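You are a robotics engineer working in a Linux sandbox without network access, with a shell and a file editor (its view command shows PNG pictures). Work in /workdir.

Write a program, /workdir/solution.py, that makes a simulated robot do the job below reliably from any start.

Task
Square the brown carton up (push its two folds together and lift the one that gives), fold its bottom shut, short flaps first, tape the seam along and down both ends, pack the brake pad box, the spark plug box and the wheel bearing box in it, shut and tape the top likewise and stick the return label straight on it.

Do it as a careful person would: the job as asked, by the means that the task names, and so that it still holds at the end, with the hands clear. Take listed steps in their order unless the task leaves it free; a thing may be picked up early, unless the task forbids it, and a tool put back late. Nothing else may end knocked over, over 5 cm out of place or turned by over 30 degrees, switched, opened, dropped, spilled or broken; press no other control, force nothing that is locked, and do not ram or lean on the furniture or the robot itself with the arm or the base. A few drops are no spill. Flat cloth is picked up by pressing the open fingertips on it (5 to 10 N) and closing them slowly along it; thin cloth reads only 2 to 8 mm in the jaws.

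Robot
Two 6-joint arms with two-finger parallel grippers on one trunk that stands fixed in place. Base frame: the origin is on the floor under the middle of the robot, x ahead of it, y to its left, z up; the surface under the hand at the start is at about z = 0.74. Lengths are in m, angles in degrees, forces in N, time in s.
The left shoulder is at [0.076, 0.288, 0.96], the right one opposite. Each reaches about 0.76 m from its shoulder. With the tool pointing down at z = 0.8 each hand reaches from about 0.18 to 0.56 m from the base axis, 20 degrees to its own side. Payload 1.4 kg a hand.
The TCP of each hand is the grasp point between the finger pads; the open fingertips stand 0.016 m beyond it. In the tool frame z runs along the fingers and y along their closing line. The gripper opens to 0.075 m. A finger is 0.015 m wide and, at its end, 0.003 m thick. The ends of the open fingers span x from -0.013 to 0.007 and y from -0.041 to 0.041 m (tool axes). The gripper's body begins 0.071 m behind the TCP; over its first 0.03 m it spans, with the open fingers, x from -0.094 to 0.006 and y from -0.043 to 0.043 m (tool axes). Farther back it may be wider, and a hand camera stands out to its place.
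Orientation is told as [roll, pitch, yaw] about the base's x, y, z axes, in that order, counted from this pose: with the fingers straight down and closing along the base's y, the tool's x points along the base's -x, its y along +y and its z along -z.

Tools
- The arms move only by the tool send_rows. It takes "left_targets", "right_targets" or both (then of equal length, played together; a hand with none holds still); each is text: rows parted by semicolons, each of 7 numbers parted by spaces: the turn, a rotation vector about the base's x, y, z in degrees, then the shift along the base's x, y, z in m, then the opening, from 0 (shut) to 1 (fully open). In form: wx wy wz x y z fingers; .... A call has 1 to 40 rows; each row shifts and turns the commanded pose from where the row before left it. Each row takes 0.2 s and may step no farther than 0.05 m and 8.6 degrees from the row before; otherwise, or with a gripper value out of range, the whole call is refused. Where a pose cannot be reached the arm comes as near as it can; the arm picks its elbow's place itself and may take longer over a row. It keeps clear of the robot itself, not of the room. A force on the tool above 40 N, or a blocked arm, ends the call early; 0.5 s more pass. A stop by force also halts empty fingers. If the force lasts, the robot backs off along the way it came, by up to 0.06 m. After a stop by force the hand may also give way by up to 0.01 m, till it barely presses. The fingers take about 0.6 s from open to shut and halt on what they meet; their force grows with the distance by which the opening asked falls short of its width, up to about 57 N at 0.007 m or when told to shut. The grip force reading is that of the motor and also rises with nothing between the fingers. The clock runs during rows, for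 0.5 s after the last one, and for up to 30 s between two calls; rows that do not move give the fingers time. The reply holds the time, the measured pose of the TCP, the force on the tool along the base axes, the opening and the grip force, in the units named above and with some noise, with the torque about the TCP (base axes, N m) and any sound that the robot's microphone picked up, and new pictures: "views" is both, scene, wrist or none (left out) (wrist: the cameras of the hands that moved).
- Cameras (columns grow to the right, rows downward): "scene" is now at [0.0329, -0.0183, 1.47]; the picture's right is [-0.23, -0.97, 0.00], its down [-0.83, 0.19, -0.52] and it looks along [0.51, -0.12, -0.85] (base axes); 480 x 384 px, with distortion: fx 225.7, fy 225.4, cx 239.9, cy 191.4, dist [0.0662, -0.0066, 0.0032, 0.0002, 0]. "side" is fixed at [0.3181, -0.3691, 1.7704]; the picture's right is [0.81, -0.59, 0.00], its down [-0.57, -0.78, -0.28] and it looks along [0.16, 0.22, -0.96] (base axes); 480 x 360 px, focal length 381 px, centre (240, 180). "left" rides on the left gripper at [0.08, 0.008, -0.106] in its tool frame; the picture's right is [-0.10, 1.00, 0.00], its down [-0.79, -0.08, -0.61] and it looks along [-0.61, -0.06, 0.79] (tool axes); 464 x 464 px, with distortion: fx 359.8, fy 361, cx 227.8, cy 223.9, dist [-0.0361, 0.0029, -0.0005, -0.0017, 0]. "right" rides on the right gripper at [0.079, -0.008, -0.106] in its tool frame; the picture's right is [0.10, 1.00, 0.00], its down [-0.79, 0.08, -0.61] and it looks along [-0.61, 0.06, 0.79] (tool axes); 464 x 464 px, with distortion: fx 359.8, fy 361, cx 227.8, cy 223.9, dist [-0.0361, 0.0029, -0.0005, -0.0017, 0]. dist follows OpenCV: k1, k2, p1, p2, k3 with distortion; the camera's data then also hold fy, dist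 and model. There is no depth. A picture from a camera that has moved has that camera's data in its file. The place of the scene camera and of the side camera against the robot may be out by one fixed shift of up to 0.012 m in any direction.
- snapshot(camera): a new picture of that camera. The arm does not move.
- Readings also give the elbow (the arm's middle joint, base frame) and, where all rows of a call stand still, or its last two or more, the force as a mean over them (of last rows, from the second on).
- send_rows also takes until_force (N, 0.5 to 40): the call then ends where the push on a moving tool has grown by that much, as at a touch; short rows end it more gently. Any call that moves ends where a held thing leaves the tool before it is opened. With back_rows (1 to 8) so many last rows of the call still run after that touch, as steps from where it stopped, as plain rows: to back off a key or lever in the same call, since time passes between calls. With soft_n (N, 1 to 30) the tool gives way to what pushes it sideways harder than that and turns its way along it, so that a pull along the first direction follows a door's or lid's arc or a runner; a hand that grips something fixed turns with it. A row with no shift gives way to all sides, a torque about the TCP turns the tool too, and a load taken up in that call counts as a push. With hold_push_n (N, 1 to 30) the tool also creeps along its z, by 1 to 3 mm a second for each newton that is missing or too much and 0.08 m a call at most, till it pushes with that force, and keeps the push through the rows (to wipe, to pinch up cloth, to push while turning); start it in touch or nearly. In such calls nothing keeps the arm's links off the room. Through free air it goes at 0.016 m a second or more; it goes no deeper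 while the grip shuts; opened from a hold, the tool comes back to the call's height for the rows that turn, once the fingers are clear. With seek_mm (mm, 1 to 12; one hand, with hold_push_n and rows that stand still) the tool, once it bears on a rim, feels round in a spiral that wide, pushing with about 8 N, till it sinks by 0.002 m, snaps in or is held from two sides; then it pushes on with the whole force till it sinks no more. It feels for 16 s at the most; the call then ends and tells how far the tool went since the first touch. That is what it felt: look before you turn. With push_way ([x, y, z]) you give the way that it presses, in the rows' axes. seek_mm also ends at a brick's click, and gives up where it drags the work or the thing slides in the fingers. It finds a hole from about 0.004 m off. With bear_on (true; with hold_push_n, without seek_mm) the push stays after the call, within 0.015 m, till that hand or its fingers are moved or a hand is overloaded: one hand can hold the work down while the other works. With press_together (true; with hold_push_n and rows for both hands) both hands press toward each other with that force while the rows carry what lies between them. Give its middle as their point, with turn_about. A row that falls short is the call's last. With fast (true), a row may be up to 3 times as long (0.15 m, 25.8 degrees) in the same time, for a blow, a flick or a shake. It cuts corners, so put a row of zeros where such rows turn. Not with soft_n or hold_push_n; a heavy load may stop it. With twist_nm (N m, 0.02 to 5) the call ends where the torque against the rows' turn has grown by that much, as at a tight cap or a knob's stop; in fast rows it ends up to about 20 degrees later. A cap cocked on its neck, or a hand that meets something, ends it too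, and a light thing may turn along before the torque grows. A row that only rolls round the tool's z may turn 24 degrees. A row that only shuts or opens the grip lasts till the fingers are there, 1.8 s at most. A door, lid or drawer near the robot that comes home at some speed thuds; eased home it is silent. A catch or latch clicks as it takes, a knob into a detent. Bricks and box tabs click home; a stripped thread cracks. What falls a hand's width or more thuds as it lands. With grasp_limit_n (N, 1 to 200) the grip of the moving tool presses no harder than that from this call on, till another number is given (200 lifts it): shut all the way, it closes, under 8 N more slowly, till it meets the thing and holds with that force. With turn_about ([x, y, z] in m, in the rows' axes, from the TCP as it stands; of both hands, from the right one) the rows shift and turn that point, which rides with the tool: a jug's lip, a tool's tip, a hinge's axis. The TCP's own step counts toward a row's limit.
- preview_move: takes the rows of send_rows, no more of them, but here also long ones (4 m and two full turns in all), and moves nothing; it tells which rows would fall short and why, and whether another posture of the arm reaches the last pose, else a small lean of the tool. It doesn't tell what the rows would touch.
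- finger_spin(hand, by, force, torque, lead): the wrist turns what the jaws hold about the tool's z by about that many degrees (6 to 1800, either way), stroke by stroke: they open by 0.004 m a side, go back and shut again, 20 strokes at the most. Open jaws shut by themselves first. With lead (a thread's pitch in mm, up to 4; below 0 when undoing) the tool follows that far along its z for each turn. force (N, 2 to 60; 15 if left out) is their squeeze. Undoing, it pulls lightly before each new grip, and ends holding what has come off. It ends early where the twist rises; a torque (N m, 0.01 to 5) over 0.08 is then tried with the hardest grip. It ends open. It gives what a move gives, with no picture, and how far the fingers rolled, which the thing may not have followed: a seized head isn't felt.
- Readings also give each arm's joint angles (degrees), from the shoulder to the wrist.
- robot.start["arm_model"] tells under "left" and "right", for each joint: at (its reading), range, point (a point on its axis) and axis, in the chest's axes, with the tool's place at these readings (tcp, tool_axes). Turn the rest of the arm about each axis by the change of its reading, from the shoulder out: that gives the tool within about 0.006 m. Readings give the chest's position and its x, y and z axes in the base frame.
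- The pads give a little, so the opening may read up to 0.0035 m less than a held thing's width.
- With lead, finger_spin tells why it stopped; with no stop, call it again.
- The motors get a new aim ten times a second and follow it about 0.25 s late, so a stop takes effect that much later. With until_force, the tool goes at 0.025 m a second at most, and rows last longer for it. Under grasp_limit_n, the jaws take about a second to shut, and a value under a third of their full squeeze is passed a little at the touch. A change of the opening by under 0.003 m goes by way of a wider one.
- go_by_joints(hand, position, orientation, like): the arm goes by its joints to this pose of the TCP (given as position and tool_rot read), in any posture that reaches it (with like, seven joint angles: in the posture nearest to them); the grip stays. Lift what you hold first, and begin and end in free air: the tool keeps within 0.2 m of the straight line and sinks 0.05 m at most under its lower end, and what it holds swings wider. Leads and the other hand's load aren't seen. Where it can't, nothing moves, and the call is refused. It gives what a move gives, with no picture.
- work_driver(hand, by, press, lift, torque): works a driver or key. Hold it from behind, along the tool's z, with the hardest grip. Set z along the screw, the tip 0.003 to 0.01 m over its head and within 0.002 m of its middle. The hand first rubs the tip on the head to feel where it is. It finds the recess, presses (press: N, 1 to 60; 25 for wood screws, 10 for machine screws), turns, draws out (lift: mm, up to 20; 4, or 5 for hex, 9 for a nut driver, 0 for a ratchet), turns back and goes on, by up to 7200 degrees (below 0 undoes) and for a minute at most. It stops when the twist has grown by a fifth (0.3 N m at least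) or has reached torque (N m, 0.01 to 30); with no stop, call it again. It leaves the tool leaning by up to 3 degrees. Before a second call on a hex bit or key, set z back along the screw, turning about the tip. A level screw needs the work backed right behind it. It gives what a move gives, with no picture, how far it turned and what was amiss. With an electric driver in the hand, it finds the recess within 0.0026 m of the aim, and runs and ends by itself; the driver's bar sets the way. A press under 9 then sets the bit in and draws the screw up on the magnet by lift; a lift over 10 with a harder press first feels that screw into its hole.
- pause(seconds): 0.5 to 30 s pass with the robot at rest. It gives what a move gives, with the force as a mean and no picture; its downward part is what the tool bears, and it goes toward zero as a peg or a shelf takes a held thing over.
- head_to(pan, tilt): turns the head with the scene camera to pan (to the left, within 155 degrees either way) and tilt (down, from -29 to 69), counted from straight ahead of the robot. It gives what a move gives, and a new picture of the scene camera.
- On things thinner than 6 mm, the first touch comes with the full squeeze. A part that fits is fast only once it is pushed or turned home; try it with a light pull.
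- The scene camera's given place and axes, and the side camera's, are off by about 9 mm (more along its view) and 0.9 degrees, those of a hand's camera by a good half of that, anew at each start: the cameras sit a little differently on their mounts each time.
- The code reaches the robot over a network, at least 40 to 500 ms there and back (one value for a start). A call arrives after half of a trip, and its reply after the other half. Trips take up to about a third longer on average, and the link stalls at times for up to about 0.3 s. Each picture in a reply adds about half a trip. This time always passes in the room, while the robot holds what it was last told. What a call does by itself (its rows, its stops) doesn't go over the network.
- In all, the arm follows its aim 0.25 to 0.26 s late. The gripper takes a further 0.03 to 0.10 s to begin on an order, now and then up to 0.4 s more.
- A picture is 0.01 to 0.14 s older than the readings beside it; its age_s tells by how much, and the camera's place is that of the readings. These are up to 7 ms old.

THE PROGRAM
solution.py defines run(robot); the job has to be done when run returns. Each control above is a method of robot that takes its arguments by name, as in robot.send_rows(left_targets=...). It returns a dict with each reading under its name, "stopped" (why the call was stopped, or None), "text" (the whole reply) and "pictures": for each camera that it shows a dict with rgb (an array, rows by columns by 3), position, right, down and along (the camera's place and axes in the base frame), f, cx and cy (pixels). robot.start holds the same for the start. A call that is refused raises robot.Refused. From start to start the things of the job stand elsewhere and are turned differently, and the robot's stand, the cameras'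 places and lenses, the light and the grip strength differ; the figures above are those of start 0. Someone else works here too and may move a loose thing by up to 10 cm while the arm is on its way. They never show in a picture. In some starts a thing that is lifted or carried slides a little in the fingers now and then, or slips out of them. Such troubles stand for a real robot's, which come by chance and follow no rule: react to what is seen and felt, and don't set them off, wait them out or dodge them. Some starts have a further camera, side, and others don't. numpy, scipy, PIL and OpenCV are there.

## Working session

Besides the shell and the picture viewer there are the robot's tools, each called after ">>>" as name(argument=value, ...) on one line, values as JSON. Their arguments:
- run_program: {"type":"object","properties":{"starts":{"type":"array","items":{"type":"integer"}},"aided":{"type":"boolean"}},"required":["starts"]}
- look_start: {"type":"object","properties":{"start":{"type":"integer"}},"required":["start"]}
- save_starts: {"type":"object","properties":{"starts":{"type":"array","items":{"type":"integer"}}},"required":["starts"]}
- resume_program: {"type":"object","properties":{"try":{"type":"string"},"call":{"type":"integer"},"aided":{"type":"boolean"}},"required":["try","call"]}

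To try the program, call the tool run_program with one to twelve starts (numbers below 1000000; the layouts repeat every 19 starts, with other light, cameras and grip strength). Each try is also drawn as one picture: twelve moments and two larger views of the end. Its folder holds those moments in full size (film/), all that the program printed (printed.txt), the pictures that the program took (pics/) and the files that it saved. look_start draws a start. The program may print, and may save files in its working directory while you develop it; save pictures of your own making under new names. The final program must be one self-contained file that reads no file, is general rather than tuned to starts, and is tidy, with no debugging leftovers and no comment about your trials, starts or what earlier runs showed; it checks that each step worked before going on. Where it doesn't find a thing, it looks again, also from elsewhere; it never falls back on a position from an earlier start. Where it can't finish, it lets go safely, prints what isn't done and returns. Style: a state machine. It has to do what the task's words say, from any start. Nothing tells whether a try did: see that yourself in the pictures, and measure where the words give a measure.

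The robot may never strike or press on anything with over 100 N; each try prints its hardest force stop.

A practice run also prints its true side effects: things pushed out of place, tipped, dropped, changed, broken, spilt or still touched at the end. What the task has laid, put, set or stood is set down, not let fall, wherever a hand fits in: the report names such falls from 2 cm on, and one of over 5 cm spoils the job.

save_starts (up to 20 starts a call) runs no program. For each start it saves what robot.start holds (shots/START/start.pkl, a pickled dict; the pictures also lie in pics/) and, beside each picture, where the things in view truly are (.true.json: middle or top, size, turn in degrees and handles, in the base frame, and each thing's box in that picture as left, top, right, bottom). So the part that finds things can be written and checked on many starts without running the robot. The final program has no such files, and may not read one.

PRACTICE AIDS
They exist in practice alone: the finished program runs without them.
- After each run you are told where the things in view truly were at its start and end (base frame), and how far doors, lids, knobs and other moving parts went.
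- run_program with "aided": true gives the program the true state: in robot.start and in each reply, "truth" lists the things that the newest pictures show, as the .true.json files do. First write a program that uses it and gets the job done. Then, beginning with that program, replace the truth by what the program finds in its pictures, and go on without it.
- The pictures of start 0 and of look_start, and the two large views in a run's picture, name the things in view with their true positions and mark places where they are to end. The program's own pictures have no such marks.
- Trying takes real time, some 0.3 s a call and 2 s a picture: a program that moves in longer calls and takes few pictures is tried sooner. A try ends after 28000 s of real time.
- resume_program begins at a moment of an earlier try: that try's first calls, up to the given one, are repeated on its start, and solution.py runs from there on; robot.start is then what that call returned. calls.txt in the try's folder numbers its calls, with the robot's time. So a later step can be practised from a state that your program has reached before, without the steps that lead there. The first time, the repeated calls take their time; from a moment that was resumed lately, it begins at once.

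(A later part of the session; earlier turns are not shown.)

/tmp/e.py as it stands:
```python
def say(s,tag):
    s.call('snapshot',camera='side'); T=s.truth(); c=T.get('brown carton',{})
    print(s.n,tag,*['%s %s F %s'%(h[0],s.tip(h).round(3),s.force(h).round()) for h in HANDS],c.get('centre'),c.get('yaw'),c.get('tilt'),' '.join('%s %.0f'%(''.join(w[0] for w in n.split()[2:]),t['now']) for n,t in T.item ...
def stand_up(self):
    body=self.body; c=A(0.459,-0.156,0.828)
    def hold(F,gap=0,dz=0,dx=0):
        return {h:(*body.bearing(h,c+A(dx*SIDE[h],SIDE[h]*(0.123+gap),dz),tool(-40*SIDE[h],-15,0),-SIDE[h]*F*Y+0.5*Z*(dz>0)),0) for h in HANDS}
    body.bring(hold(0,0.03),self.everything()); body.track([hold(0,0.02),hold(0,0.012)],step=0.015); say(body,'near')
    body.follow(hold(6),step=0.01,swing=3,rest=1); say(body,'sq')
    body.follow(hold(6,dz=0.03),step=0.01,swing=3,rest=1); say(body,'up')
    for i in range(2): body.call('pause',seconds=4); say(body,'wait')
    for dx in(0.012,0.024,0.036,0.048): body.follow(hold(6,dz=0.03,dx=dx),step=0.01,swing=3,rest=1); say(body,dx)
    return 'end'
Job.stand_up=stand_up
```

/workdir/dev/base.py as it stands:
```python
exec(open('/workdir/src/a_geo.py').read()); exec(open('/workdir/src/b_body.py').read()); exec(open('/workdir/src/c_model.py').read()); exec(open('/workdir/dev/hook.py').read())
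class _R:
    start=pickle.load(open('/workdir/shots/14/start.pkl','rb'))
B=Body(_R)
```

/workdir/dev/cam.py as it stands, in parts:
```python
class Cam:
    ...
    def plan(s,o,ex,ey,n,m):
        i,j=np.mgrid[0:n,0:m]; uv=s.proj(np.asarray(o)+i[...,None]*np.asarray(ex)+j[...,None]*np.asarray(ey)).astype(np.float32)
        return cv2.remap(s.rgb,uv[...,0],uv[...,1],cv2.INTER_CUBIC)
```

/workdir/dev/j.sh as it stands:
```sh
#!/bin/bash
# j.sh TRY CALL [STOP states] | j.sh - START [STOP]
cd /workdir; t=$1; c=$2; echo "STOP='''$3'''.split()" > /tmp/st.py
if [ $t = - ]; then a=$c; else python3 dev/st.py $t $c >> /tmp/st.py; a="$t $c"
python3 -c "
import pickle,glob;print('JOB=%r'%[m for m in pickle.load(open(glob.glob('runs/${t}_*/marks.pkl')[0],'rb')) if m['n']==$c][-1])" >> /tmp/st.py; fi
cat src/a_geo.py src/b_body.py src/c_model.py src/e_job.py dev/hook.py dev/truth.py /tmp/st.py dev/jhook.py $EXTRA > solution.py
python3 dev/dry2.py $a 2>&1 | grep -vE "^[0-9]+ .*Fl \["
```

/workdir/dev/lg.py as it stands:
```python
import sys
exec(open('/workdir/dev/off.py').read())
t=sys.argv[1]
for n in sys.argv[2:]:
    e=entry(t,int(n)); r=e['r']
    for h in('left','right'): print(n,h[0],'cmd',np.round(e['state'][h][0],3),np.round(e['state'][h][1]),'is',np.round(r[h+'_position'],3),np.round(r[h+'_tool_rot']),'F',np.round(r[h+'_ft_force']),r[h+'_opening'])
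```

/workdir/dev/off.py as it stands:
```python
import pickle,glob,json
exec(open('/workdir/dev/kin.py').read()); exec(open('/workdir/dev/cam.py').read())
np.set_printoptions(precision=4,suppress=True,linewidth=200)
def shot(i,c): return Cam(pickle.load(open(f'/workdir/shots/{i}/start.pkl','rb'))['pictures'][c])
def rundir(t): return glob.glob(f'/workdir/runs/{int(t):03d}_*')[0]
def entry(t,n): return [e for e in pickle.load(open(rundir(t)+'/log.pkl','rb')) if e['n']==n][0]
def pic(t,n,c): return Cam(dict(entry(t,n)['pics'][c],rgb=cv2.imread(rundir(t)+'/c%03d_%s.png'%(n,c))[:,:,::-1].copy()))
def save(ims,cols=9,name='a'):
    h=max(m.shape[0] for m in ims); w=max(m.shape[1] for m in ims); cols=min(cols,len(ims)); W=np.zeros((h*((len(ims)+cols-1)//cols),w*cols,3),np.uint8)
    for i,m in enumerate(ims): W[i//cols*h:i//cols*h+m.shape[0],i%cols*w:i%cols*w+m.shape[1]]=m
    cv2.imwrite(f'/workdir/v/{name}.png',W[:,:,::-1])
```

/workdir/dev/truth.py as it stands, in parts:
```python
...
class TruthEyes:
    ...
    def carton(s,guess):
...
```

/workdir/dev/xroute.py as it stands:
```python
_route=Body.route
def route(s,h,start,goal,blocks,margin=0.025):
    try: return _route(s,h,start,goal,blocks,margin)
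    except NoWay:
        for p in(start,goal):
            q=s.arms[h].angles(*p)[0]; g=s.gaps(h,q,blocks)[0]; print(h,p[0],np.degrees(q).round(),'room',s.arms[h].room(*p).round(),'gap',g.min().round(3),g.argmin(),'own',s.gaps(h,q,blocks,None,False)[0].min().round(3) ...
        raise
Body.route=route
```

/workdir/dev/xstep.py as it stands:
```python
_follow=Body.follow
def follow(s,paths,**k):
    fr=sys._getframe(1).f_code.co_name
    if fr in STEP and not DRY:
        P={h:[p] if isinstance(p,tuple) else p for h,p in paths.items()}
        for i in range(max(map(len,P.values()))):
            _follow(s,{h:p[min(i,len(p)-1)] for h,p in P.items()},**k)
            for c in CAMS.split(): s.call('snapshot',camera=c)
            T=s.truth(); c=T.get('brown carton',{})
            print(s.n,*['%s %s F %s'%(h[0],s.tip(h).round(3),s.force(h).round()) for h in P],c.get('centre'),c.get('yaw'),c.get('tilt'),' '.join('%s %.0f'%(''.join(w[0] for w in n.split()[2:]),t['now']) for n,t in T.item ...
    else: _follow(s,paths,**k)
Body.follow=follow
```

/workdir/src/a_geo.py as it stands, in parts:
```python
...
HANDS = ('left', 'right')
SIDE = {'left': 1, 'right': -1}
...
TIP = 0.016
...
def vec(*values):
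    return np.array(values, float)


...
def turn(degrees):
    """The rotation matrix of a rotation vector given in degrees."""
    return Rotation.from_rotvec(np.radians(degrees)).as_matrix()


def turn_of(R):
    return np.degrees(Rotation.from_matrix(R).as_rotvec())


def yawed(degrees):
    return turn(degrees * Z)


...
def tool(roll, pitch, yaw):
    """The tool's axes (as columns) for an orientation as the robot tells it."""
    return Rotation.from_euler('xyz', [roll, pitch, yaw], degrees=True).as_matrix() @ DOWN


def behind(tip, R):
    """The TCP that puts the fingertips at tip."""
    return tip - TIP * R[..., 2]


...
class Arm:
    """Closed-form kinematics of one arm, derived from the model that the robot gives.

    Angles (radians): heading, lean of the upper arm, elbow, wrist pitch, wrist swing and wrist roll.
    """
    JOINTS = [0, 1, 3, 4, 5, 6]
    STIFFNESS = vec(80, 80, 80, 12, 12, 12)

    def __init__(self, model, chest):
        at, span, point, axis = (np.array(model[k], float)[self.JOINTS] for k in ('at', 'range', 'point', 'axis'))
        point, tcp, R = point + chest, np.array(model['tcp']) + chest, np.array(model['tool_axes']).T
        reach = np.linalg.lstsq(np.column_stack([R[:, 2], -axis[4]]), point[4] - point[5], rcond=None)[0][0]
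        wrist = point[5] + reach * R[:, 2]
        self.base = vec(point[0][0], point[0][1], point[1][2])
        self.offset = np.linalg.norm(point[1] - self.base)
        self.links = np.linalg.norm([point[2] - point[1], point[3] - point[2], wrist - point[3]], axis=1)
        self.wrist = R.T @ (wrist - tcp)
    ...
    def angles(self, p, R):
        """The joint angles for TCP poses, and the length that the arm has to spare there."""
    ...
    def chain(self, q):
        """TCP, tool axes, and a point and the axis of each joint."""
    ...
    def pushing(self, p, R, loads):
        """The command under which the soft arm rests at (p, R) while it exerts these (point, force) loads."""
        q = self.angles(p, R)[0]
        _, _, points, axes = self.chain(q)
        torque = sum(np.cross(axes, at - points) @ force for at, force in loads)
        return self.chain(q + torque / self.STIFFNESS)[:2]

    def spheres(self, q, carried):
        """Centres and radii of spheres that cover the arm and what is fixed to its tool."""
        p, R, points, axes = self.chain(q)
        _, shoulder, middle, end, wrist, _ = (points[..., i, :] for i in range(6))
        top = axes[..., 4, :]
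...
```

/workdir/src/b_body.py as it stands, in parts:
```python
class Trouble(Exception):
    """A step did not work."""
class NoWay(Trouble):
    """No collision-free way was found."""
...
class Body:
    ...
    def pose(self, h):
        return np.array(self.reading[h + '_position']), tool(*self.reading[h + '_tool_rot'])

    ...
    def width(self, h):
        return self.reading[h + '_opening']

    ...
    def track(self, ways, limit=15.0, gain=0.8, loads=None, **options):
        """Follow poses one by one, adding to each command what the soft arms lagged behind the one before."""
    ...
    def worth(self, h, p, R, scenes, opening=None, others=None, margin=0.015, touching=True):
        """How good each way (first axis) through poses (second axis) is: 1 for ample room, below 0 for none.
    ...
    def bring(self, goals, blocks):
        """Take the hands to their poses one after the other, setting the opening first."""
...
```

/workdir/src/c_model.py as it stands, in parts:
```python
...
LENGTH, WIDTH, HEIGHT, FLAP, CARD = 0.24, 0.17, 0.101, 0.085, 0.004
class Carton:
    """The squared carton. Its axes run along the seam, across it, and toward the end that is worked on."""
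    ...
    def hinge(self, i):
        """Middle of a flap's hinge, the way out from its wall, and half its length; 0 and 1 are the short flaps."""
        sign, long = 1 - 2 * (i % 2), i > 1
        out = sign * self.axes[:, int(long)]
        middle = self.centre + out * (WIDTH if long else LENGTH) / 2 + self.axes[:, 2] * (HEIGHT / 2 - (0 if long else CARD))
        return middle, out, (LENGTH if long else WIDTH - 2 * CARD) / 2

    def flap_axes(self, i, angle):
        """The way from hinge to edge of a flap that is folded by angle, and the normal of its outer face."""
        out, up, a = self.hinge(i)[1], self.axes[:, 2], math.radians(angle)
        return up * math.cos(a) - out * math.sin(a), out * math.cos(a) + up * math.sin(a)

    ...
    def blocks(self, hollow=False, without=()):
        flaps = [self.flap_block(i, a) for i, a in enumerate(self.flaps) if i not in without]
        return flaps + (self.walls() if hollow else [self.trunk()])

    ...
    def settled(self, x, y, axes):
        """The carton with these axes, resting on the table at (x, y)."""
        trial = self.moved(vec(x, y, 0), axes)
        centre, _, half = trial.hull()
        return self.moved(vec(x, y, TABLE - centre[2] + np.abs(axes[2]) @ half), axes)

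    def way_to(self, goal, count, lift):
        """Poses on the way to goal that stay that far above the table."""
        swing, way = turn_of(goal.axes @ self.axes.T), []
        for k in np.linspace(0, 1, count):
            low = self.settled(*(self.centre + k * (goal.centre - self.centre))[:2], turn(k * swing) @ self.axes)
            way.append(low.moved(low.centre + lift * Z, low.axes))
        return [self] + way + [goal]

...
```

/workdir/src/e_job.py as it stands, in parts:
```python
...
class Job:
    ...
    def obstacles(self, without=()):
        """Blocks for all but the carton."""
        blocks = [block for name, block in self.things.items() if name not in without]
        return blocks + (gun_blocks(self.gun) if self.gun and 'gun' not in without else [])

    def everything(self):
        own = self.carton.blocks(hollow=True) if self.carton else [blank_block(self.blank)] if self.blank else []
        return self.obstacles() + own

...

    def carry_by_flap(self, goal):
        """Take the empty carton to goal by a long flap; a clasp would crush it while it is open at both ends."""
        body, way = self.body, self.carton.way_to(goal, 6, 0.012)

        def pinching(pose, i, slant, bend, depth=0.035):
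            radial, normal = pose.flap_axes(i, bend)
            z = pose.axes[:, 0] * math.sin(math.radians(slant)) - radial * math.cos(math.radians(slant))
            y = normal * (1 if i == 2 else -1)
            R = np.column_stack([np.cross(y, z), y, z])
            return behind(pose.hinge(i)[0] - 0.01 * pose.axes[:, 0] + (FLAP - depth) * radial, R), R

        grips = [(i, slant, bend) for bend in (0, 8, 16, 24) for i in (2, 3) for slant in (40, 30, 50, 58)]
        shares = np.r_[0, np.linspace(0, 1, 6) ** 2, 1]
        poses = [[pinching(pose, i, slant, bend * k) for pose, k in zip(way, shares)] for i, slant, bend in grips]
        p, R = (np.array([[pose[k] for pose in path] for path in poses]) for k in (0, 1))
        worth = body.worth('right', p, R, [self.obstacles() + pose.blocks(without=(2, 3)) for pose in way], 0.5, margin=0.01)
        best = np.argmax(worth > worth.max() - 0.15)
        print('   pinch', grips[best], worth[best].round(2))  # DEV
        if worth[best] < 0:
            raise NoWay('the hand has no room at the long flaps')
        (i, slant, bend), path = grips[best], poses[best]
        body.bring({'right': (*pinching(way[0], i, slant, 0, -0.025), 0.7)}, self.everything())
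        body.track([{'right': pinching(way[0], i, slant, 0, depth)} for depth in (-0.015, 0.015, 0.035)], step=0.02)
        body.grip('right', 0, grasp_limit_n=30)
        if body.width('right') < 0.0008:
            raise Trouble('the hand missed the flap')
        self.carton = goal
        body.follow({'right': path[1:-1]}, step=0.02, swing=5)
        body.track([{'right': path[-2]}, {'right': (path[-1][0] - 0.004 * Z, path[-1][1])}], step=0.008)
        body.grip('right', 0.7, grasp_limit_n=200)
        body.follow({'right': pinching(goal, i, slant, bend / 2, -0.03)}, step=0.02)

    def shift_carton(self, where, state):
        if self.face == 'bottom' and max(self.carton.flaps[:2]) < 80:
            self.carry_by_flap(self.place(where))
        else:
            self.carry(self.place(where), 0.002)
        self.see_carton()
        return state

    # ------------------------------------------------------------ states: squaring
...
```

View /workdir/v/a.png

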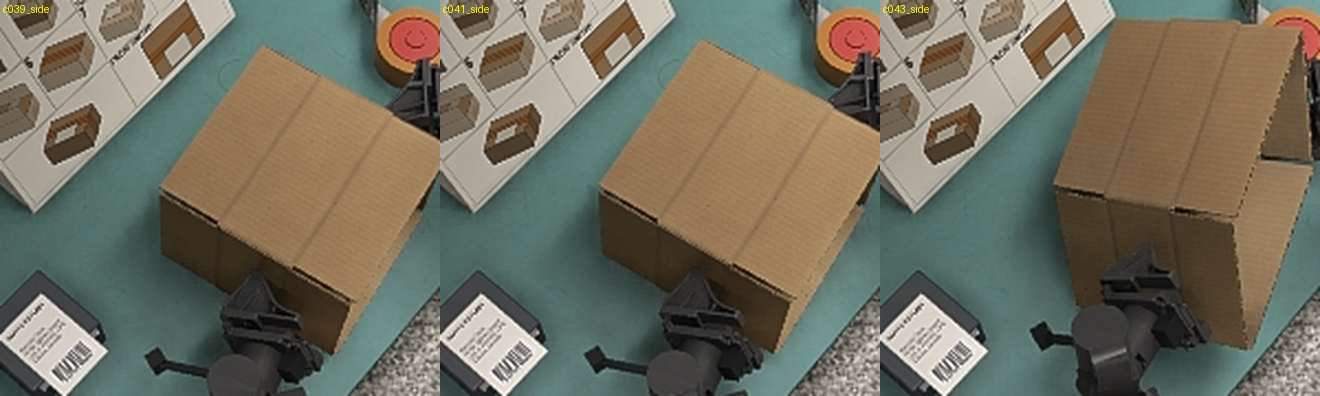

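```bash
cd /workdir; cat > /tmp/p1.py <<'E'
exec(open('/workdir/dev/base.py').read())
import itertools
def pinching(pose,i,slant,bend,sg,st,depth=0.035):
    radial,normal=pose.flap_axes(i,bend)
    z=pose.axes[:,0]*math.sin(math.radians(slant))-radial*math.cos(math.radians(slant)); y=normal*sg
    R=np.column_stack([np.cross(y,z),y,z]); return behind(pose.hinge(i)[0]+st*pose.axes[:,0]+(FLAP-depth)*radial,R),R
def lagging(pose,g,short):
    p,R=pinching(pose,*g); t=p+TIP*R[:,2]; R=turn(-short*pose.axes[:,0])@R; return behind(t,R),R
for c0,c1 in (((0.459,-0.15),(0.41,-0.13)),((0.40,-0.15),(0.39,-0.13)),((0.40,-0.25),(0.39,-0.16)),((0.45,-0.3),(0.43,-0.16))):
  ax=yawed(90)@turn(-90*X); K=Carton(0*Z,ax).settled(*c0,ax); G=K.settled(*c1,yawed(84)); way=K.way_to(G,7,0.012)
  print(c0,c1)
  for short in (0,15,30):
    h='left'
    grips=list(itertools.product((3,),range(-70,-19,10),(0,),(1,),(-0.08,-0.04,0,0.04,0.08)))
    tilt=[math.degrees(math.acos(min(1,p.axes[2,2]))) for p in way]
    P=[[lagging(p,g,max(0,short-t)) for p,t in zip(way,tilt)] for g in grips]; p,R=(np.array([[q[k] for q in w] for w in P]) for k in (0,1))
    room=B.arms[h].room(p,R)
    w=B.worth(h,p,R,[q.blocks(without=(2,3)) for q in way],0.4,margin=0.01)
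    for j in np.argsort(-(w+room.min(1)/100))[:2]: print(' ',short,grips[j],round(w[j],2),room[j].round(),np.degrees(B.arms[h].angles(p[j,0],R[j,0])[0]).round(),np.degrees(B.arms[h].angles(p[j,-1],R[j,-1])[0]).round())
print(np.degrees(B.arms['left'].limits).round().T)
E
python3 /tmp/p1.py
```

```text
(0.459, -0.15) (0.41, -0.13)
  0 (3, -70, 0, 1, 0) 0.16 [ 2.  4. 32. 51. 46. 38. 30. 23. 23.] [-56.  43. 119. -72. -14. -90.] [-32.  50.  39.  40. -57. -35.]
  0 (3, -70, 0, 1, -0.04) -1.29 [ 8. 10. 35. 52. 50. 42. 33. 18. 25.] [-60.  46. 110. -66. -10. -90.] [-36.  57.  29.  41. -55. -31.]
  15 (3, -70, 0, 1, 0) 0.06 [ 2.  4. 32. 51. 46. 38. 30. 28. 28.] [-56.  43. 119. -72. -14. -90.] [-33.  42.  56.  24. -52. -43.]
  15 (3, -60, 0, 1, 0) -0.88 [ 3.  5. 37. 51. 59. 49. 39. 37. 37.] [-62.  44. 118. -71.   2. -90.] [-36.  45.  45.  42. -43. -49.]
  30 (3, -60, 0, 1, -0.08) -0.32 [16. 17. 41. 52. 62. 51. 44. 49. 49.] [-67.  51.  98. -59.   7. -90.] [-45.  48.  44.  28. -31. -50.]
  30 (3, -70, 0, 1, 0) -0.26 [ 2.  4. 32. 51. 46. 38. 35. 32. 32.] [-56.  43. 119. -72. -14. -90.] [-35.  37.  70.  10. -48. -52.]
(0.4, -0.15) (0.39, -0.13)
  0 (3, -70, 0, 1, -0.08) -2.91 [10. 12. 36. 54. 57. 48. 38. 16. 22.] [-70.  47. 107. -64.   0. -90.] [-41.  58.  27.  37. -51. -26.]
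  0 (3, -70, 0, 1, -0.04) -3.07 [ 3.  6. 33. 53. 54. 44. 35. 26. 26.] [-68.  44. 117. -71.  -2. -90.] [-37.  50.  41.  34. -54. -29.]
  15 (3, -70, 0, 1, -0.08) -2.91 [10. 12. 36. 54. 57. 48. 38. 35. 35.] [-70.  47. 107. -64.   0. -90.] [-42.  49.  46.  23. -45. -36.]
  15 (3, -70, 0, 1, -0.04) -3.07 [ 3.  6. 33. 53. 54. 44. 35. 32. 32.] [-68.  44. 117. -71.  -2. -90.] [-39.  43.  56.  21. -48. -39.]
  30 (3, -70, 0, 1, -0.08) -2.91 [10. 12. 36. 54. 57. 48. 44. 41. 41.] [-70.  47. 107. -64.   0. -90.] [-44.  43.  59.  10. -39. -46.]
  30 (3, -70, 0, 1, -0.04) -3.07 [ 3.  6. 33. 53. 54. 44. 40. 37. 37.] [-68.  44. 117. -71.  -2. -90.] [-40.  38.  68.   8. -43. -48.]
(0.4, -0.25) (0.39, -0.16)
  0 (3, -70, 0, 1, -0.04) -2.68 [20. 22. 42. 54. 59. 48. 38. 19. 25.] [-73.  54.  90. -54.   3. -90.] [-40.  57.  29.  37. -51. -27.]
  0 (3, -70, 0, 1, 0) -2.83 [13. 15. 37. 53. 56. 45. 35. 26. 26.] [-71.  49. 102. -61.   1. -90.] [-36.  50.  42.  35. -54. -31.]
  15 (3, -70, 0, 1, -0.08) -2.55 [27. 28. 42. 54. 62. 51. 21. 28. 34.] [-74.  59.  78. -47.   4. -90.] [-45.  56.  34.  27. -43. -35.]
  15 (3, -70, 0, 1, -0.04) -2.68 [20. 22. 42. 54. 59. 48. 38. 34. 34.] [-73.  54.  90. -54.   3. -90.] [-41.  48.  48.  23. -46. -37.]
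  30 (3, -70, 0, 1, -0.08) -2.55 [27. 28. 42. 54. 62. 51. 47. 43. 43.] [-74.  59.  78. -47.   4. -90.] [-46.  49.  50.  13. -37. -45.]
  30 (3, -70, 0, 1, -0.04) -2.68 [20. 22. 42. 54. 59. 48. 44. 39. 39.] [-73.  54.  90. -54.   3. -90.] [-43.  42.  61.  10. -41. -47.]
(0.45, -0.3) (0.43, -0.16)
  0 (3, -70, 0, 1, 0.04) -0.42 [18. 20. 40. 52. 50. 40. 30. 13. 19.] [-65.  52.  93. -56.  -5. -90.] [-30.  58.  26.  49. -59. -38.]
  0 (3, -70, 0, 1, 0.08) -0.8 [12. 14. 37. 51. 47. 36. 26. 18. 18.] [-63.  48. 104. -62.  -7. -90.] [-26.  53.  33.  51. -62. -43.]
  15 (3, -70, 0, 1, 0) 0.06 [25. 27. 41. 53. 53. 43. 33. 29. 29.] [-67.  57.  82. -49.  -3. -90.] [-35.  52.  40.  30. -51. -42.]
  15 (3, -70, 0, 1, 0.04) -0.76 [18. 20. 40. 52. 50. 40. 30. 26. 26.] [-65.  52.  93. -56.  -5. -90.] [-31.  47.  48.  30. -54. -45.]
  30 (3, -70, 0, 1, 0) -0.26 [25. 27. 41. 53. 53. 43. 38. 34. 34.] [-67.  57.  82. -49.  -3. -90.] [-36.  45.  56.  15. -46. -51.]
  30 (3, -60, 0, 1, 0) -0.7 [27. 28. 41. 53. 62. 45. 48. 44. 44.] [-71.  59.  78. -47.  11. -90.] [-39.  45.  49.  28. -36. -54.]
[[-173.  -88.  -12.  -74.  -88. -118.]
 [ 148.  118.  161.  102.   88.  118.]]
```

```bash
cd /workdir; cat > /tmp/p1.py <<'E'
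exec(open('/workdir/dev/base.py').read())
import itertools
def pinching(pose,i,slant,bend,sg,st,depth=0.035):
    radial,normal=pose.flap_axes(i,bend)
    z=pose.axes[:,0]*math.sin(math.radians(slant))-radial*math.cos(math.radians(slant)); y=normal*sg
    R=np.column_stack([np.cross(y,z),y,z]); return behind(pose.hinge(i)[0]+st*pose.axes[:,0]+(FLAP-depth)*radial,R),R
for c0,c1 in (((0.459,-0.15),(0.41,-0.13)),((0.38,-0.15),(0.39,-0.13)),((0.40,-0.25),(0.39,-0.16)),((0.48,-0.3),(0.44,-0.16))):
  ax=yawed(90)@turn(-90*X); K=Carton(0*Z,ax).settled(*c0,ax); G=K.settled(*c1,yawed(84)); way=K.way_to(G,6,0.002)[1:-1]
  print(c0,c1)
  for b0,b1 in ((20,20),(28,20),(28,28),(36,20)):
   out=[]
   for h in HANDS:
    grips=list(itertools.product(range(-70,71,10),(1,-1),(-0.06,0,0.06)))
    P=[[pinching(p,3,g[0],b,g[1],g[2]) for p,b in zip(way,np.linspace(-b0,b1,6))] for g in grips]; p,R=(np.array([[q[k] for q in w] for w in P]) for k in (0,1))
    room=B.arms[h].room(p,R)
    w=B.worth(h,p,R,[q.blocks(without=(2,3)) for q in way],0.4,margin=0.01)
    for j in np.argsort(-(w+room.min(1)/100))[:1]: out+=[h,grips[j],round(float(w[j]),2),room[j].round()]
   print(' ',b0,b1,*out)
E
python3 /tmp/p1.py
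```

```text
(0.459, -0.15) (0.41, -0.13)
  20 20 left (-30, 1, 0.06) 1.0 [45. 55. 60. 55. 42. 32.] right (10, -1, 0.06) 1.0 [23. 43. 53. 45. 33. 25.]
  28 20 left (-30, 1, 0.06) 1.0 [50. 59. 62. 49. 38. 32.] right (10, -1, 0.06) 1.0 [30. 48. 54. 40. 31. 25.]
  28 28 left (-30, 1, 0.06) 1.0 [50. 58. 61. 58. 51. 49.] right (10, -1, 0.06) 1.0 [30. 47. 54. 48. 41. 39.]
  36 20 left (-30, 1, 0.06) 1.0 [56. 64. 57. 44. 35. 32.] right (20, -1, 0.06) 1.0 [30. 50. 55. 44. 37. 35.]
(0.38, -0.15) (0.39, -0.13)
  20 20 left (-30, 1, 0.06) 1.0 [34. 46. 60. 56. 45. 36.] right (10, -1, 0.06) 1.0 [20. 34. 47. 44. 34. 27.]
  28 20 left (-30, 1, 0.06) 1.0 [39. 51. 63. 51. 42. 36.] right (10, -1, 0.06) 1.0 [27. 40. 50. 40. 32. 27.]
  28 28 left (-30, 1, 0.06) 1.0 [39. 50. 61. 59. 53. 51.] right (10, -1, 0.06) 1.0 [27. 38. 48. 46. 41. 40.]
  36 20 left (-30, 1, 0.06) 1.0 [46. 57. 58. 46. 39. 36.] right (10, -1, 0.06) 1.0 [34. 47. 44. 35. 30. 27.]
(0.4, -0.25) (0.39, -0.16)
  20 20 left (-30, 1, 0.06) 1.0 [34. 45. 57. 51. 39. 28.] right (-30, -1, -0.06) 0.83 [10. 19. 27. 26. 16.  8.]
  28 20 left (-30, 1, 0.06) 1.0 [39. 50. 59. 45. 36. 28.] right (-10, -1, 0) 1.0 [14. 36. 42. 31. 23. 18.]
  28 28 left (-30, 1, 0.06) 1.0 [39. 49. 59. 54. 49. 48.] right (-30, -1, -0.06) 1.0 [17. 23. 28. 28. 22. 19.]
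  36 20 left (-30, 1, 0.06) 1.0 [46. 55. 51. 39. 31. 28.] right (10, -1, 0.06) 1.0 [18. 41. 47. 38. 32. 30.]
(0.48, -0.3) (0.44, -0.16)
  20 20 left (-50, 1, 0) 0.68 [48. 55. 60. 44. 20.  8.] right (40, 1, 0.06) 1.0 [18. 29. 31. 25. 19. 14.]
  28 20 left (-50, 1, 0) 0.68 [55. 60. 57. 28. 11.  8.] right (40, 1, 0.06) 1.0 [22. 30. 31. 25. 19. 14.]
  28 28 left (-30, 1, 0.06) 1.0 [46. 54. 56. 33. 24. 31.] right (-30, -1, -0.06) 1.0 [17. 33. 33. 35. 24. 16.]
  36 20 left (-60, 1, 0) 0.17 [60. 63. 62. 47. 37. 40.] right (10, -1, 0.06) 1.0 [21. 45. 50. 38. 30. 24.]
```

```bash
cd /workdir; python3 - <<'E'
s=open('src/e_job.py').read()
a=s.index("    def carry_by_flap"); b=s.index("    def shift_carton")
s=s[:a]+'''    def carry_by_flap(self, goal):
        """Take the empty carton to goal by a long flap, for a clasp would crush it while both ends are open.

        In a tipping, its low edge trails on the table and the flap bends, so that the hand need not turn as far.
        """
        body, way = self.body, self.carton.way_to(goal, 6, 0.003)[1:-1]
        tipping = self.carton.axes[2, 2] < 0.5

        def pinching(pose, grip, share, depth=0.035):
            h, i, slant, station, bend = grip
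            radial, normal = pose.flap_axes(i, bend * (2 * share - 1))
            z = -SIDE[h] * pose.axes[:, 0] * math.sin(math.radians(slant)) - radial * math.cos(math.radians(slant))
            y = normal * SIDE[h] * (1 if i == 3 else -1)
            R = np.column_stack([np.cross(y, z), y, z])
            return behind(pose.hinge(i)[0] + SIDE[h] * station * pose.axes[:, 0] + (FLAP - depth) * radial, R), R

        plans = []
        for h in HANDS:
            grips = [(h, i, slant, station, bend) for bend in ((14, 20, 28) if tipping else (0,)) for station in (0.02, 0.05)
                     for i in ((3,) if tipping else (2, 3)) for slant in (30, 40, 20, 50, 0)]
            paths = [[pinching(pose, grip, k / 5) for k, pose in enumerate(way)] for grip in grips]
            p, R = (np.array([[pose[k] for pose in path] for path in paths]) for k in (0, 1))
            worth = body.worth(h, p, R, [self.obstacles() + pose.blocks(without=(2, 3)) for pose in way], 0.5, margin=0.01)
            best = np.argmax(worth > worth.max() - 0.15)
            plans.append((worth[best] - grips[best][4] / 100, grips[best], paths[best]))
        worth, grip, path = max(plans, key=lambda plan: plan[0])
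        print('   pinch', grip, round(worth, 2))  # DEV
        if worth < -0.3:
            raise NoWay('the hands have no room at the long flaps')
        h, (p, R) = grip[0], path[0]
        p = p + way[0].hinge(grip[1])[0] + (FLAP - 0.025) * way[0].axes[:, 2] - pinching(way[0], grip, 0, 0.025)[0] - TIP * R[:, 2] \\
            + SIDE[h] * grip[3] * way[0].axes[:, 0]
        way_in = path[0][0] - pinching(way[0], grip, 0, -0.025)[0]
        body.bring({h: (p - way_in, R, 0.9)}, self.everything())
        body.track([{h: (p - k * way_in, R)} for k in (0.7, 0.3, 0)], step=0.02)
        body.grip(h, 0, grasp_limit_n=30)
        if body.width(h) < 0.0008:
            raise Trouble('the hand missed the flap')
        self.carton = goal
        body.follow({h: path[1:]}, step=0.02, swing=5)
        body.track([{h: (path[-1][0] - 0.006 * Z, path[-1][1])}] * 2, step=0.008)
        body.grip(h, 0.9, grasp_limit_n=200)
        body.follow({h: pinching(goal, grip, 0.9, -0.03)}, step=0.02)

'''+s[b:]
open('src/e_job.py','w').write(s)
E
EXTRA="dev/xroute.py" dev/j.sh 044 33 "tape"
```

```text
## 33 stand_up
   pinch ('left', 3, 50, 0.02, 14) 0.86
## 45 fold_short
## 54 fold_long
   clasp 1.4 [(array([-0.91, -0.07, -0.42]), 0.65), (array([ 0.91, -0.  , -0.42]), 0.65)] [0. 0. 0.]
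## 65 fold_long
## 84 take_gun
   clasp 0.8 [(array([-0.91, -0.07, -0.42]), 0.65), (array([ 0.57, -0.63, -0.53]), 0)] [0. 0. 0.]
## 95 take_gun
## 95 tape
```

```bash
cd /workdir; python3 - <<'E'
s=open('src/e_job.py').read()
a=s.index("        h, (p, R) = grip[0], path[0]"); b=s.index("        body.grip(h, 0, grasp_limit_n=30)")
s=s[:a]+'''        h = grip[0]
        body.bring({h: (*pinching(way[0], grip, 0, -0.025, False), 0.9)}, self.everything())
        body.track([{h: pinching(way[0], grip, 0, depth, False)} for depth in (-0.01, 0.015, 0.035)], step=0.02)
'''+s[b:]
s=s.replace("def pinching(pose, grip, share, depth=0.035):","def pinching(pose, grip, share, depth=0.035, bent=True):")
s=s.replace("""            return behind(pose.hinge(i)[0] + SIDE[h] * station * pose.axes[:, 0] + (FLAP - depth) * radial, R), R""","""            reach = (FLAP - depth) * (radial if bent else pose.axes[:, 2])
            return behind(pose.hinge(i)[0] + SIDE[h] * station * pose.axes[:, 0] + reach, R), R""")
s=s.replace("body.follow({h: pinching(goal, grip, 0.9, -0.03)}, step=0.02)","body.follow({h: pinching(goal, grip, 1, -0.03, False)}, step=0.02)")
s=s.replace("(14, 20, 28) if tipping","(18, 28) if tipping")
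open('src/e_job.py','w').write(s)
E
echo "STEP=['carry_by_flap']; CAMS='side'" > /tmp/e.py; EXTRA="dev/xroute.py /tmp/e.py dev/xstep.py" dev/j.sh 044 33 "tape"
```

```text
## 33 stand_up
   pinch ('right', 3, 0, 0.02, 18) 0.82
## 45 fold_short
## 54 fold_long
   clasp 1.4 [(array([-0.91, -0.07, -0.42]), 0.65), (array([ 0.91, -0.  , -0.42]), 0.65)] [0. 0. 0.]
## 65 fold_long
## 84 take_gun
   clasp 0.8 [(array([-0.91, -0.07, -0.42]), 0.65), (array([ 0.57, -0.63, -0.53]), 0)] [0. 0. 0.]
## 95 take_gun
## 95 tape
```

>>> resume_program(try="044_start14", call=33, aided=true)

```text
start 14: the program ran to its end; ended at 210 s after 53 calls; force stops 0; side effects: rt carton right bottom is still touched; rt carton front bottom is still touched; picture: runs/047_start14/film.png
truly, at the start (base frame, m): brown carton middle [0.46, -0.06, 0.742], turned -90.0 degrees; brake pad box middle [0.321, 0.267, 0.757], turned -93.0 degrees; brown carton inside top [0.415, -0.06, 0.828], turned -90.0 degrees; spark plug box middle [0.365, 0.119, 0.753], turned -65.0 degrees; wheel bearing box middle [0.545, 0.323, 0.752], turned 61.0 degrees; return label middle [0.585, 0.19, 0.815], turned -90.0 degrees; brown carton front bottom flap middle [0.366, -0.06, 0.742], turned to 0.0 degrees (shut 90.0, open 0.0); brown carton left bottom flap middle [0.37, -0.025, 0.749], turned to 0.0 degrees (shut 90.0, open 0.0); brown carton back bottom flap middle [0.366, -0.23, 0.752], turned to 0.0 degrees (shut 90.0, open 0.0); brown carton left wall middle [0.46, -0.025, 0.749], turned to 2.0 degrees (shut 90.0, open 0.0); brown carton back wall middle [0.46, -0.23, 0.752], turned to 178.0 degrees (shut 90.0, open 0.0); brown carton left top flap middle [0.55, -0.025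, 0.749], turned to 0.0 degrees (shut 90.0, open 0.0); brown carton front top flap middle [0.554, -0.06, 0.742], turned to 0.0 degrees (shut 90.0, open 0.0); label feeder middle [0.611, 0.19, 0.777], turned -90.0 degrees; brown carton back top flap middle [0.554, -0.23, 0.752], turned to 0.0 degrees (shut 90.0, open 0.0)
truly, at the end (base frame, m): brown carton middle [0.352, -0.14, 0.876], turned -117.0 degrees; brake pad box middle [0.321, 0.267, 0.757], turned -93.0 degrees; brown carton inside top [0.43, -0.179, 0.921], turned -117.0 degrees; spark plug box middle [0.365, 0.12, 0.753], turned -66.0 degrees; wheel bearing box middle [0.545, 0.323, 0.752], turned 61.0 degrees; return label middle [0.585, 0.19, 0.815], turned -90.0 degrees; brown carton front bottom flap middle [0.391, -0.159, 0.927], turned to 89.7 degrees (shut 90.0, open 0.0); brown carton right bottom flap middle [0.394, -0.249, 0.913], turned to 103.3 degrees (shut 90.0, open 0.0); brown carton right wall middle [0.375, -0.287, 0.876], turned to 90.4 degrees (shut 90.0, open 0.0); brown carton back bottom flap middle [0.509, -0.217, 0.97], turned to -1.4 degrees (shut 90.0, open 0.0); brown carton left bottom flap middle [0.466, -0.108, 0.921], turned to 92.8 degrees (shut 90.0, open 0.0); brown carton back wall middle [0.508, -0.217, 0.876], turned to 89.6 degrees (shut 90.0, open 0.0); brown carton right top flap middle [0.375, -0.287, 0.787], turned to -0.1 degrees (shut 90.0, open 0.0); brown carton left wall middle [0.485, -0.07, 0.876], turned to 90.4 degrees (shut 90.0, open 0.0); brown carton front top flap middle [0.353, -0.14, 0.783], turned to 1.3 degrees (shut 90.0, open 0.0); brown carton back top flap middle [0.508, -0.217, 0.783], turned to -0.3 degrees (shut 90.0, open 0.0)
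truly, parts that move: brown carton front bottom flap turns from 90 (shut) to 0 (open) degrees: 0 at the start, -1.5 to 89.9 on the way, 89.7 at the end; brown carton left bottom flap turns from 90 (shut) to 0 (open) degrees: 0 at the start, 0 to 172 on the way, 92.8 at the end; brown carton back bottom flap turns from 90 (shut) to 0 (open) degrees: 0 at the start, -13.4 to 9.4 on the way, -1.4 at the end; brown carton left wall turns from 90 (shut) to 0 (open) degrees: 2 at the start, 2 to 92.1 on the way, 90.4 at the end; brown carton back wall turns from 90 (shut) to 0 (open) degrees: 178 at the start, 87.9 to 178 on the way, 89.6 at the end; brown carton left top flap turns from 90 (shut) to 0 (open) degrees: 0 at the start, 0 to 0 on the way, 0 at the end; brown carton front top flap turns from 90 (shut) to 0 (open) degrees: 0 at the start, 0 to 10.1 on the way, 1.3 at the end; brown carton back top flap turns from 90 (shut) to 0 (open) degrees: 0 at the start, -0.6 to 0.2 on the way, -0.3 at the end
## 33 stand_up
   pinch ('right', 3, 0, 0.02, 18) 0.82
40 r [ 0.389 -0.171  0.992] F [-0.  0. -1.] [0.417, -0.131, 0.788] -93.0 22 bbf -5 bw 102 lw 78
42 r [ 0.416 -0.168  1.029] F [-1. -2. -1.] [0.384, -0.124, 0.826] -94.0 39 bw 102 lw 78
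44 r [ 0.444 -0.165  1.036] F [-2. -1. -2.] [0.377, -0.118, 0.846] -95.0 50 bw 102 lw 78
46 r [ 0.481 -0.16   1.031] F [-1. -1. -1.] [0.392, -0.111, 0.854] -97.0 58 bw 100 rw 80 lw 80
48 r [ 0.519 -0.159  1.013] F [-1. -1.  4.] [0.404, -0.11, 0.863] -100.0 69 bbf 7 bw 97 rw 83 lw 83
53 r [ 0.509 -0.155  1.024] F [-1.  1. -2.] [0.336, -0.101, 0.876] -97.0 90 bw 101 rw 79 lw 79
   carton [ 0.4204 -0.1114  0.876 ] h 83.0 tilt 90 [ 0. -0.  0.  0.] shear None legs [0]
## 55 fold_short
   carton [ 0.4257 -0.1114  0.876 ] h 85.0 tilt 90 [ 96. 101.   0.   0.] shear None legs []
## 64 fold_long
   clasp 1.4 [(array([-0.91, -0.07, -0.42]), 0.65), (array([ 0.91, -0.  , -0.42]), 0.65)] [0. 0. 0.]
   carton [ 0.4371 -0.1829  0.876 ] h 62.0 tilt 90 [96. 94. -1.  0.] shear None legs [0]
## 75 fold_long
TROUBLE 86 a move was cut short: stopped in row 6 (left hand): the arm was blocked (hand on something outside); the commanded pose is now the measured one [] [874, 1021, 259]
```

```bash
cd /workdir; sed -n 874p runs/047_*/solution.py; python3 dev/lg.py 047 80 81 82 83 84 85 86; ls runs/047_*/film
```

```text
        body.follow({'left': on_flap('left', 90, -18 * Z), 'right': straddling(0, gap=0.02)}, step=0.015)
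80 l cmd [ 0.335 -0.147  1.005] [ -0. -45. -48.] is [ 0.334 -0.145  1.009] [ -0. -46. -47.] F [-1.  3. -1.] 0.0001
80 r cmd [ 0.431 -0.3    0.914] [  5. -53.  57.] is [ 0.439 -0.302  0.923] [  3. -56.  59.] F [ 3. -2.  3.] 0.0601
81 l cmd [ 0.369 -0.172  1.007] [ -1. -49. -47.] is [ 0.356 -0.163  1.007] [ -1. -47. -47.] F [-6.  6. -0.] 0.0001
81 r cmd [ 0.403 -0.273  0.913] [ 21. -54.  46.] is [ 0.436 -0.298  0.923] [  4. -56.  58.] F [ 5. -6.  3.] 0.0602
82 l cmd [ 0.382 -0.173  0.975] [  0. -44. -48.] is [ 0.376 -0.174  0.995] [ -1. -46. -47.] F [-4.  5.  2.] 0.0001
82 r cmd [ 0.41  -0.28   0.913] [ 17. -54.  49.] is [ 0.436 -0.298  0.923] [  4. -56.  58.] F [ 3. -4.  3.] 0.0602
83 l cmd [ 0.387 -0.169  0.942] [  1. -40. -49.] is [ 0.389 -0.181  0.981] [ -1. -46. -47.] F [-4.  3.  4.] 0.0001
83 r cmd [ 0.419 -0.288  0.913] [ 12. -54.  52.] is [ 0.436 -0.299  0.923] [  3. -56.  59.] F [ 3. -1.  3.] 0.0602
84 l cmd [ 0.387 -0.163  0.916] [  1. -36. -49.] is [ 0.395 -0.185  0.968] [ -1. -46. -47.] F [-1.  0.  6.] 0.0001
84 r cmd [ 0.426 -0.295  0.914] [  8. -54.  55.] is [ 0.437 -0.3    0.923] [  3. -56.  59.] F [ 1. -2.  2.] 0.0604
85 l cmd [ 0.383 -0.156  0.892] [  1. -34. -49.] is [ 0.4   -0.188  0.951] [ -1. -45. -47.] F [-0. -3.  5.] 0.0001
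85 r cmd [ 0.433 -0.302  0.915] [  4. -53.  58.] is [ 0.438 -0.3    0.923] [  3. -56.  59.] F [ 1. -1.  2.] 0.0602
86 l cmd [ 0.402 -0.189  0.942] [ -2. -46. -47.] is [ 0.402 -0.189  0.942] [ -2. -46. -47.] F [-1.  0.  2.] 0.0001
86 r cmd [ 0.457 -0.307  0.936] [ -1. -57.  63.] is [ 0.457 -0.307  0.936] [ -1. -57.  63.] F [-0. -0.  0.] 0.0599
00_83s.png
01_90s.png
02_97s.png
03_108s.png
04_116s.png
05_136s.png
06_147s.png
07_155s.png
08_173s.png
09_185s.png
10_197s.png
11_210s.png
```

View /workdir/runs/047_start14/film.png

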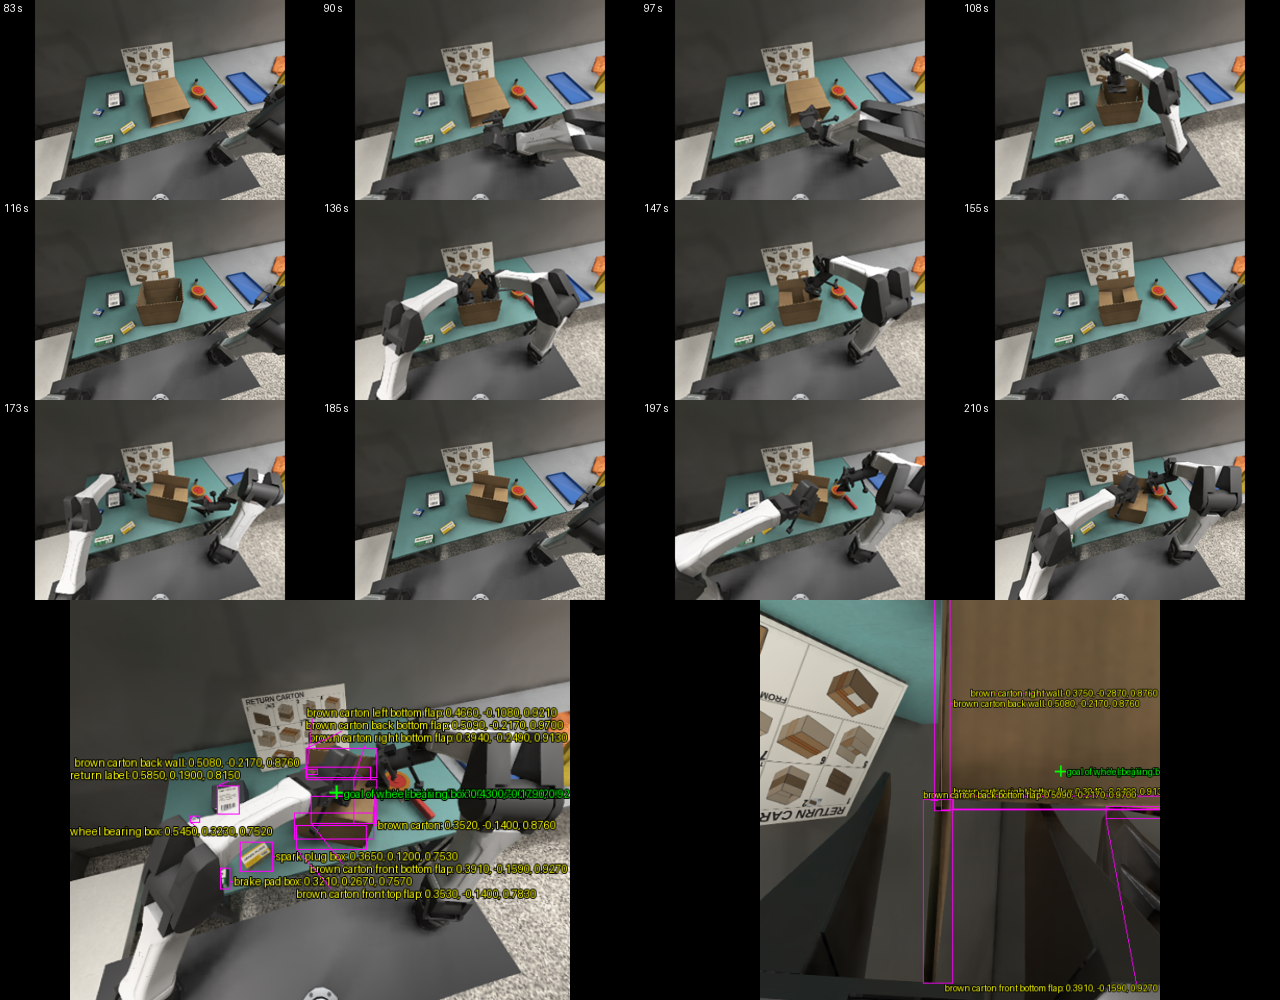

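```bash
cd /workdir; cat > /tmp/p2.py <<'E'
exec(open('/workdir/dev/base.py').read())
import glob
out=[]
for f in sorted(glob.glob('runs/0*/log.pkl')):
    try: L=pickle.load(open(f,'rb'))
    except Exception as e: continue
    for e in L:
        if 'state' not in e or e.get('name')!='send_rows': continue
        for h in HANDS:
            try: d=np.array(e['state'][h][0])-e['r'][h+'_position']; a=np.linalg.norm(turn_of(tool(*e['state'][h][1])@tool(*e['r'][h+'_tool_rot']).T))
            except Exception: continue
            out.append((round(np.linalg.norm(d),3),round(a),f[5:8],e['n'],h,np.round(e['r'][h+'_ft_force']).tolist()))
        if e['r'].get('stopped') and 'block' in e['r']['stopped']: print(f[5:8],e['n'],e['r']['stopped'][:70])
out.sort(reverse=True); seen=set()
for o in out:
    if (o[2],o[4]) not in seen and len(seen)<9: seen.add((o[2],o[4])); print(o)
E
python3 /tmp/p2.py; tail -3 runs/047_*/calls.txt | cut -c1-600
```

```text
026 109 stopped in row 1 (right hand): the arm was blocked; the commanded pose
047 86 stopped in row 6 (left hand): the arm was blocked (hand on something o
(np.float64(0.142), 33, '026', 107, 'right', [21.0, 5.0, 8.0])
(np.float64(0.124), 24, '026', 107, 'left', [-23.0, -4.0, 7.0])
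(np.float64(0.116), 24, '025', 89, 'right', [10.0, 2.0, 12.0])
(np.float64(0.107), 23, '027', 92, 'right', [10.0, 2.0, 13.0])
(np.float64(0.103), 23, '023', 92, 'left', [12.0, 5.0, 10.0])
(np.float64(0.101), 21, '031', 141, 'right', [-2.0, 0.0, 20.0])
(np.float64(0.101), 19, '043', 24, 'right', [0.0, -20.0, 0.0])
(np.float64(0.101), 19, '041', 9, 'right', [-0.0, -20.0, 1.0])
(np.float64(0.1), 19, '044', 24, 'right', [-0.0, -21.0, 0.0])
84 206.4 s send_rows
85 207.5 s send_rows
86 209.9 s send_rows
```

```bash
cd /workdir; python3 - <<'E'
s=open('src/a_geo.py').read()
s=s.replace('''        """The command under which the soft arm rests at (p, R) while it exerts these (point, force) loads."""
        q = self.angles(p, R)[0]
        _, _, points, axes = self.chain(q)
        torque = sum(np.cross(axes, at - points) @ force for at, force in loads)
        return self.chain(q + torque / self.STIFFNESS)[:2]
''','''        """The command under which the soft arm rests at (p, R) while it exerts these (point, force) loads.

        The loads are scaled down where the command would lead so far that the arm would count as blocked.
        """
        q = self.angles(p, R)[0]
        _, _, points, axes = self.chain(q)
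        give = sum(np.cross(axes, at - points) @ force for at, force in loads) / self.STIFFNESS
        lead = np.linalg.norm(self.chain(q + give)[0] - p)
        return self.chain(q + give * self.MOST_LEAD / max(lead, self.MOST_LEAD))[:2]
''').replace("""    STIFFNESS = vec(80, 80, 80, 12, 12, 12)
""","""    STIFFNESS = vec(80, 80, 80, 12, 12, 12)
    MOST_LEAD = 0.115
""")
open('src/a_geo.py','w').write(s)
E
EXTRA="dev/xroute.py" dev/j.sh 047 75 "tape"
```

```text
## 75 fold_long
## 94 take_gun
   clasp 0.8 [(array([-0.91, -0.14, -0.4 ]), 0.65), (array([ 0.57, -0.63, -0.53]), 0)] [0. 0. 0.]
## 105 take_gun
## 105 tape
```

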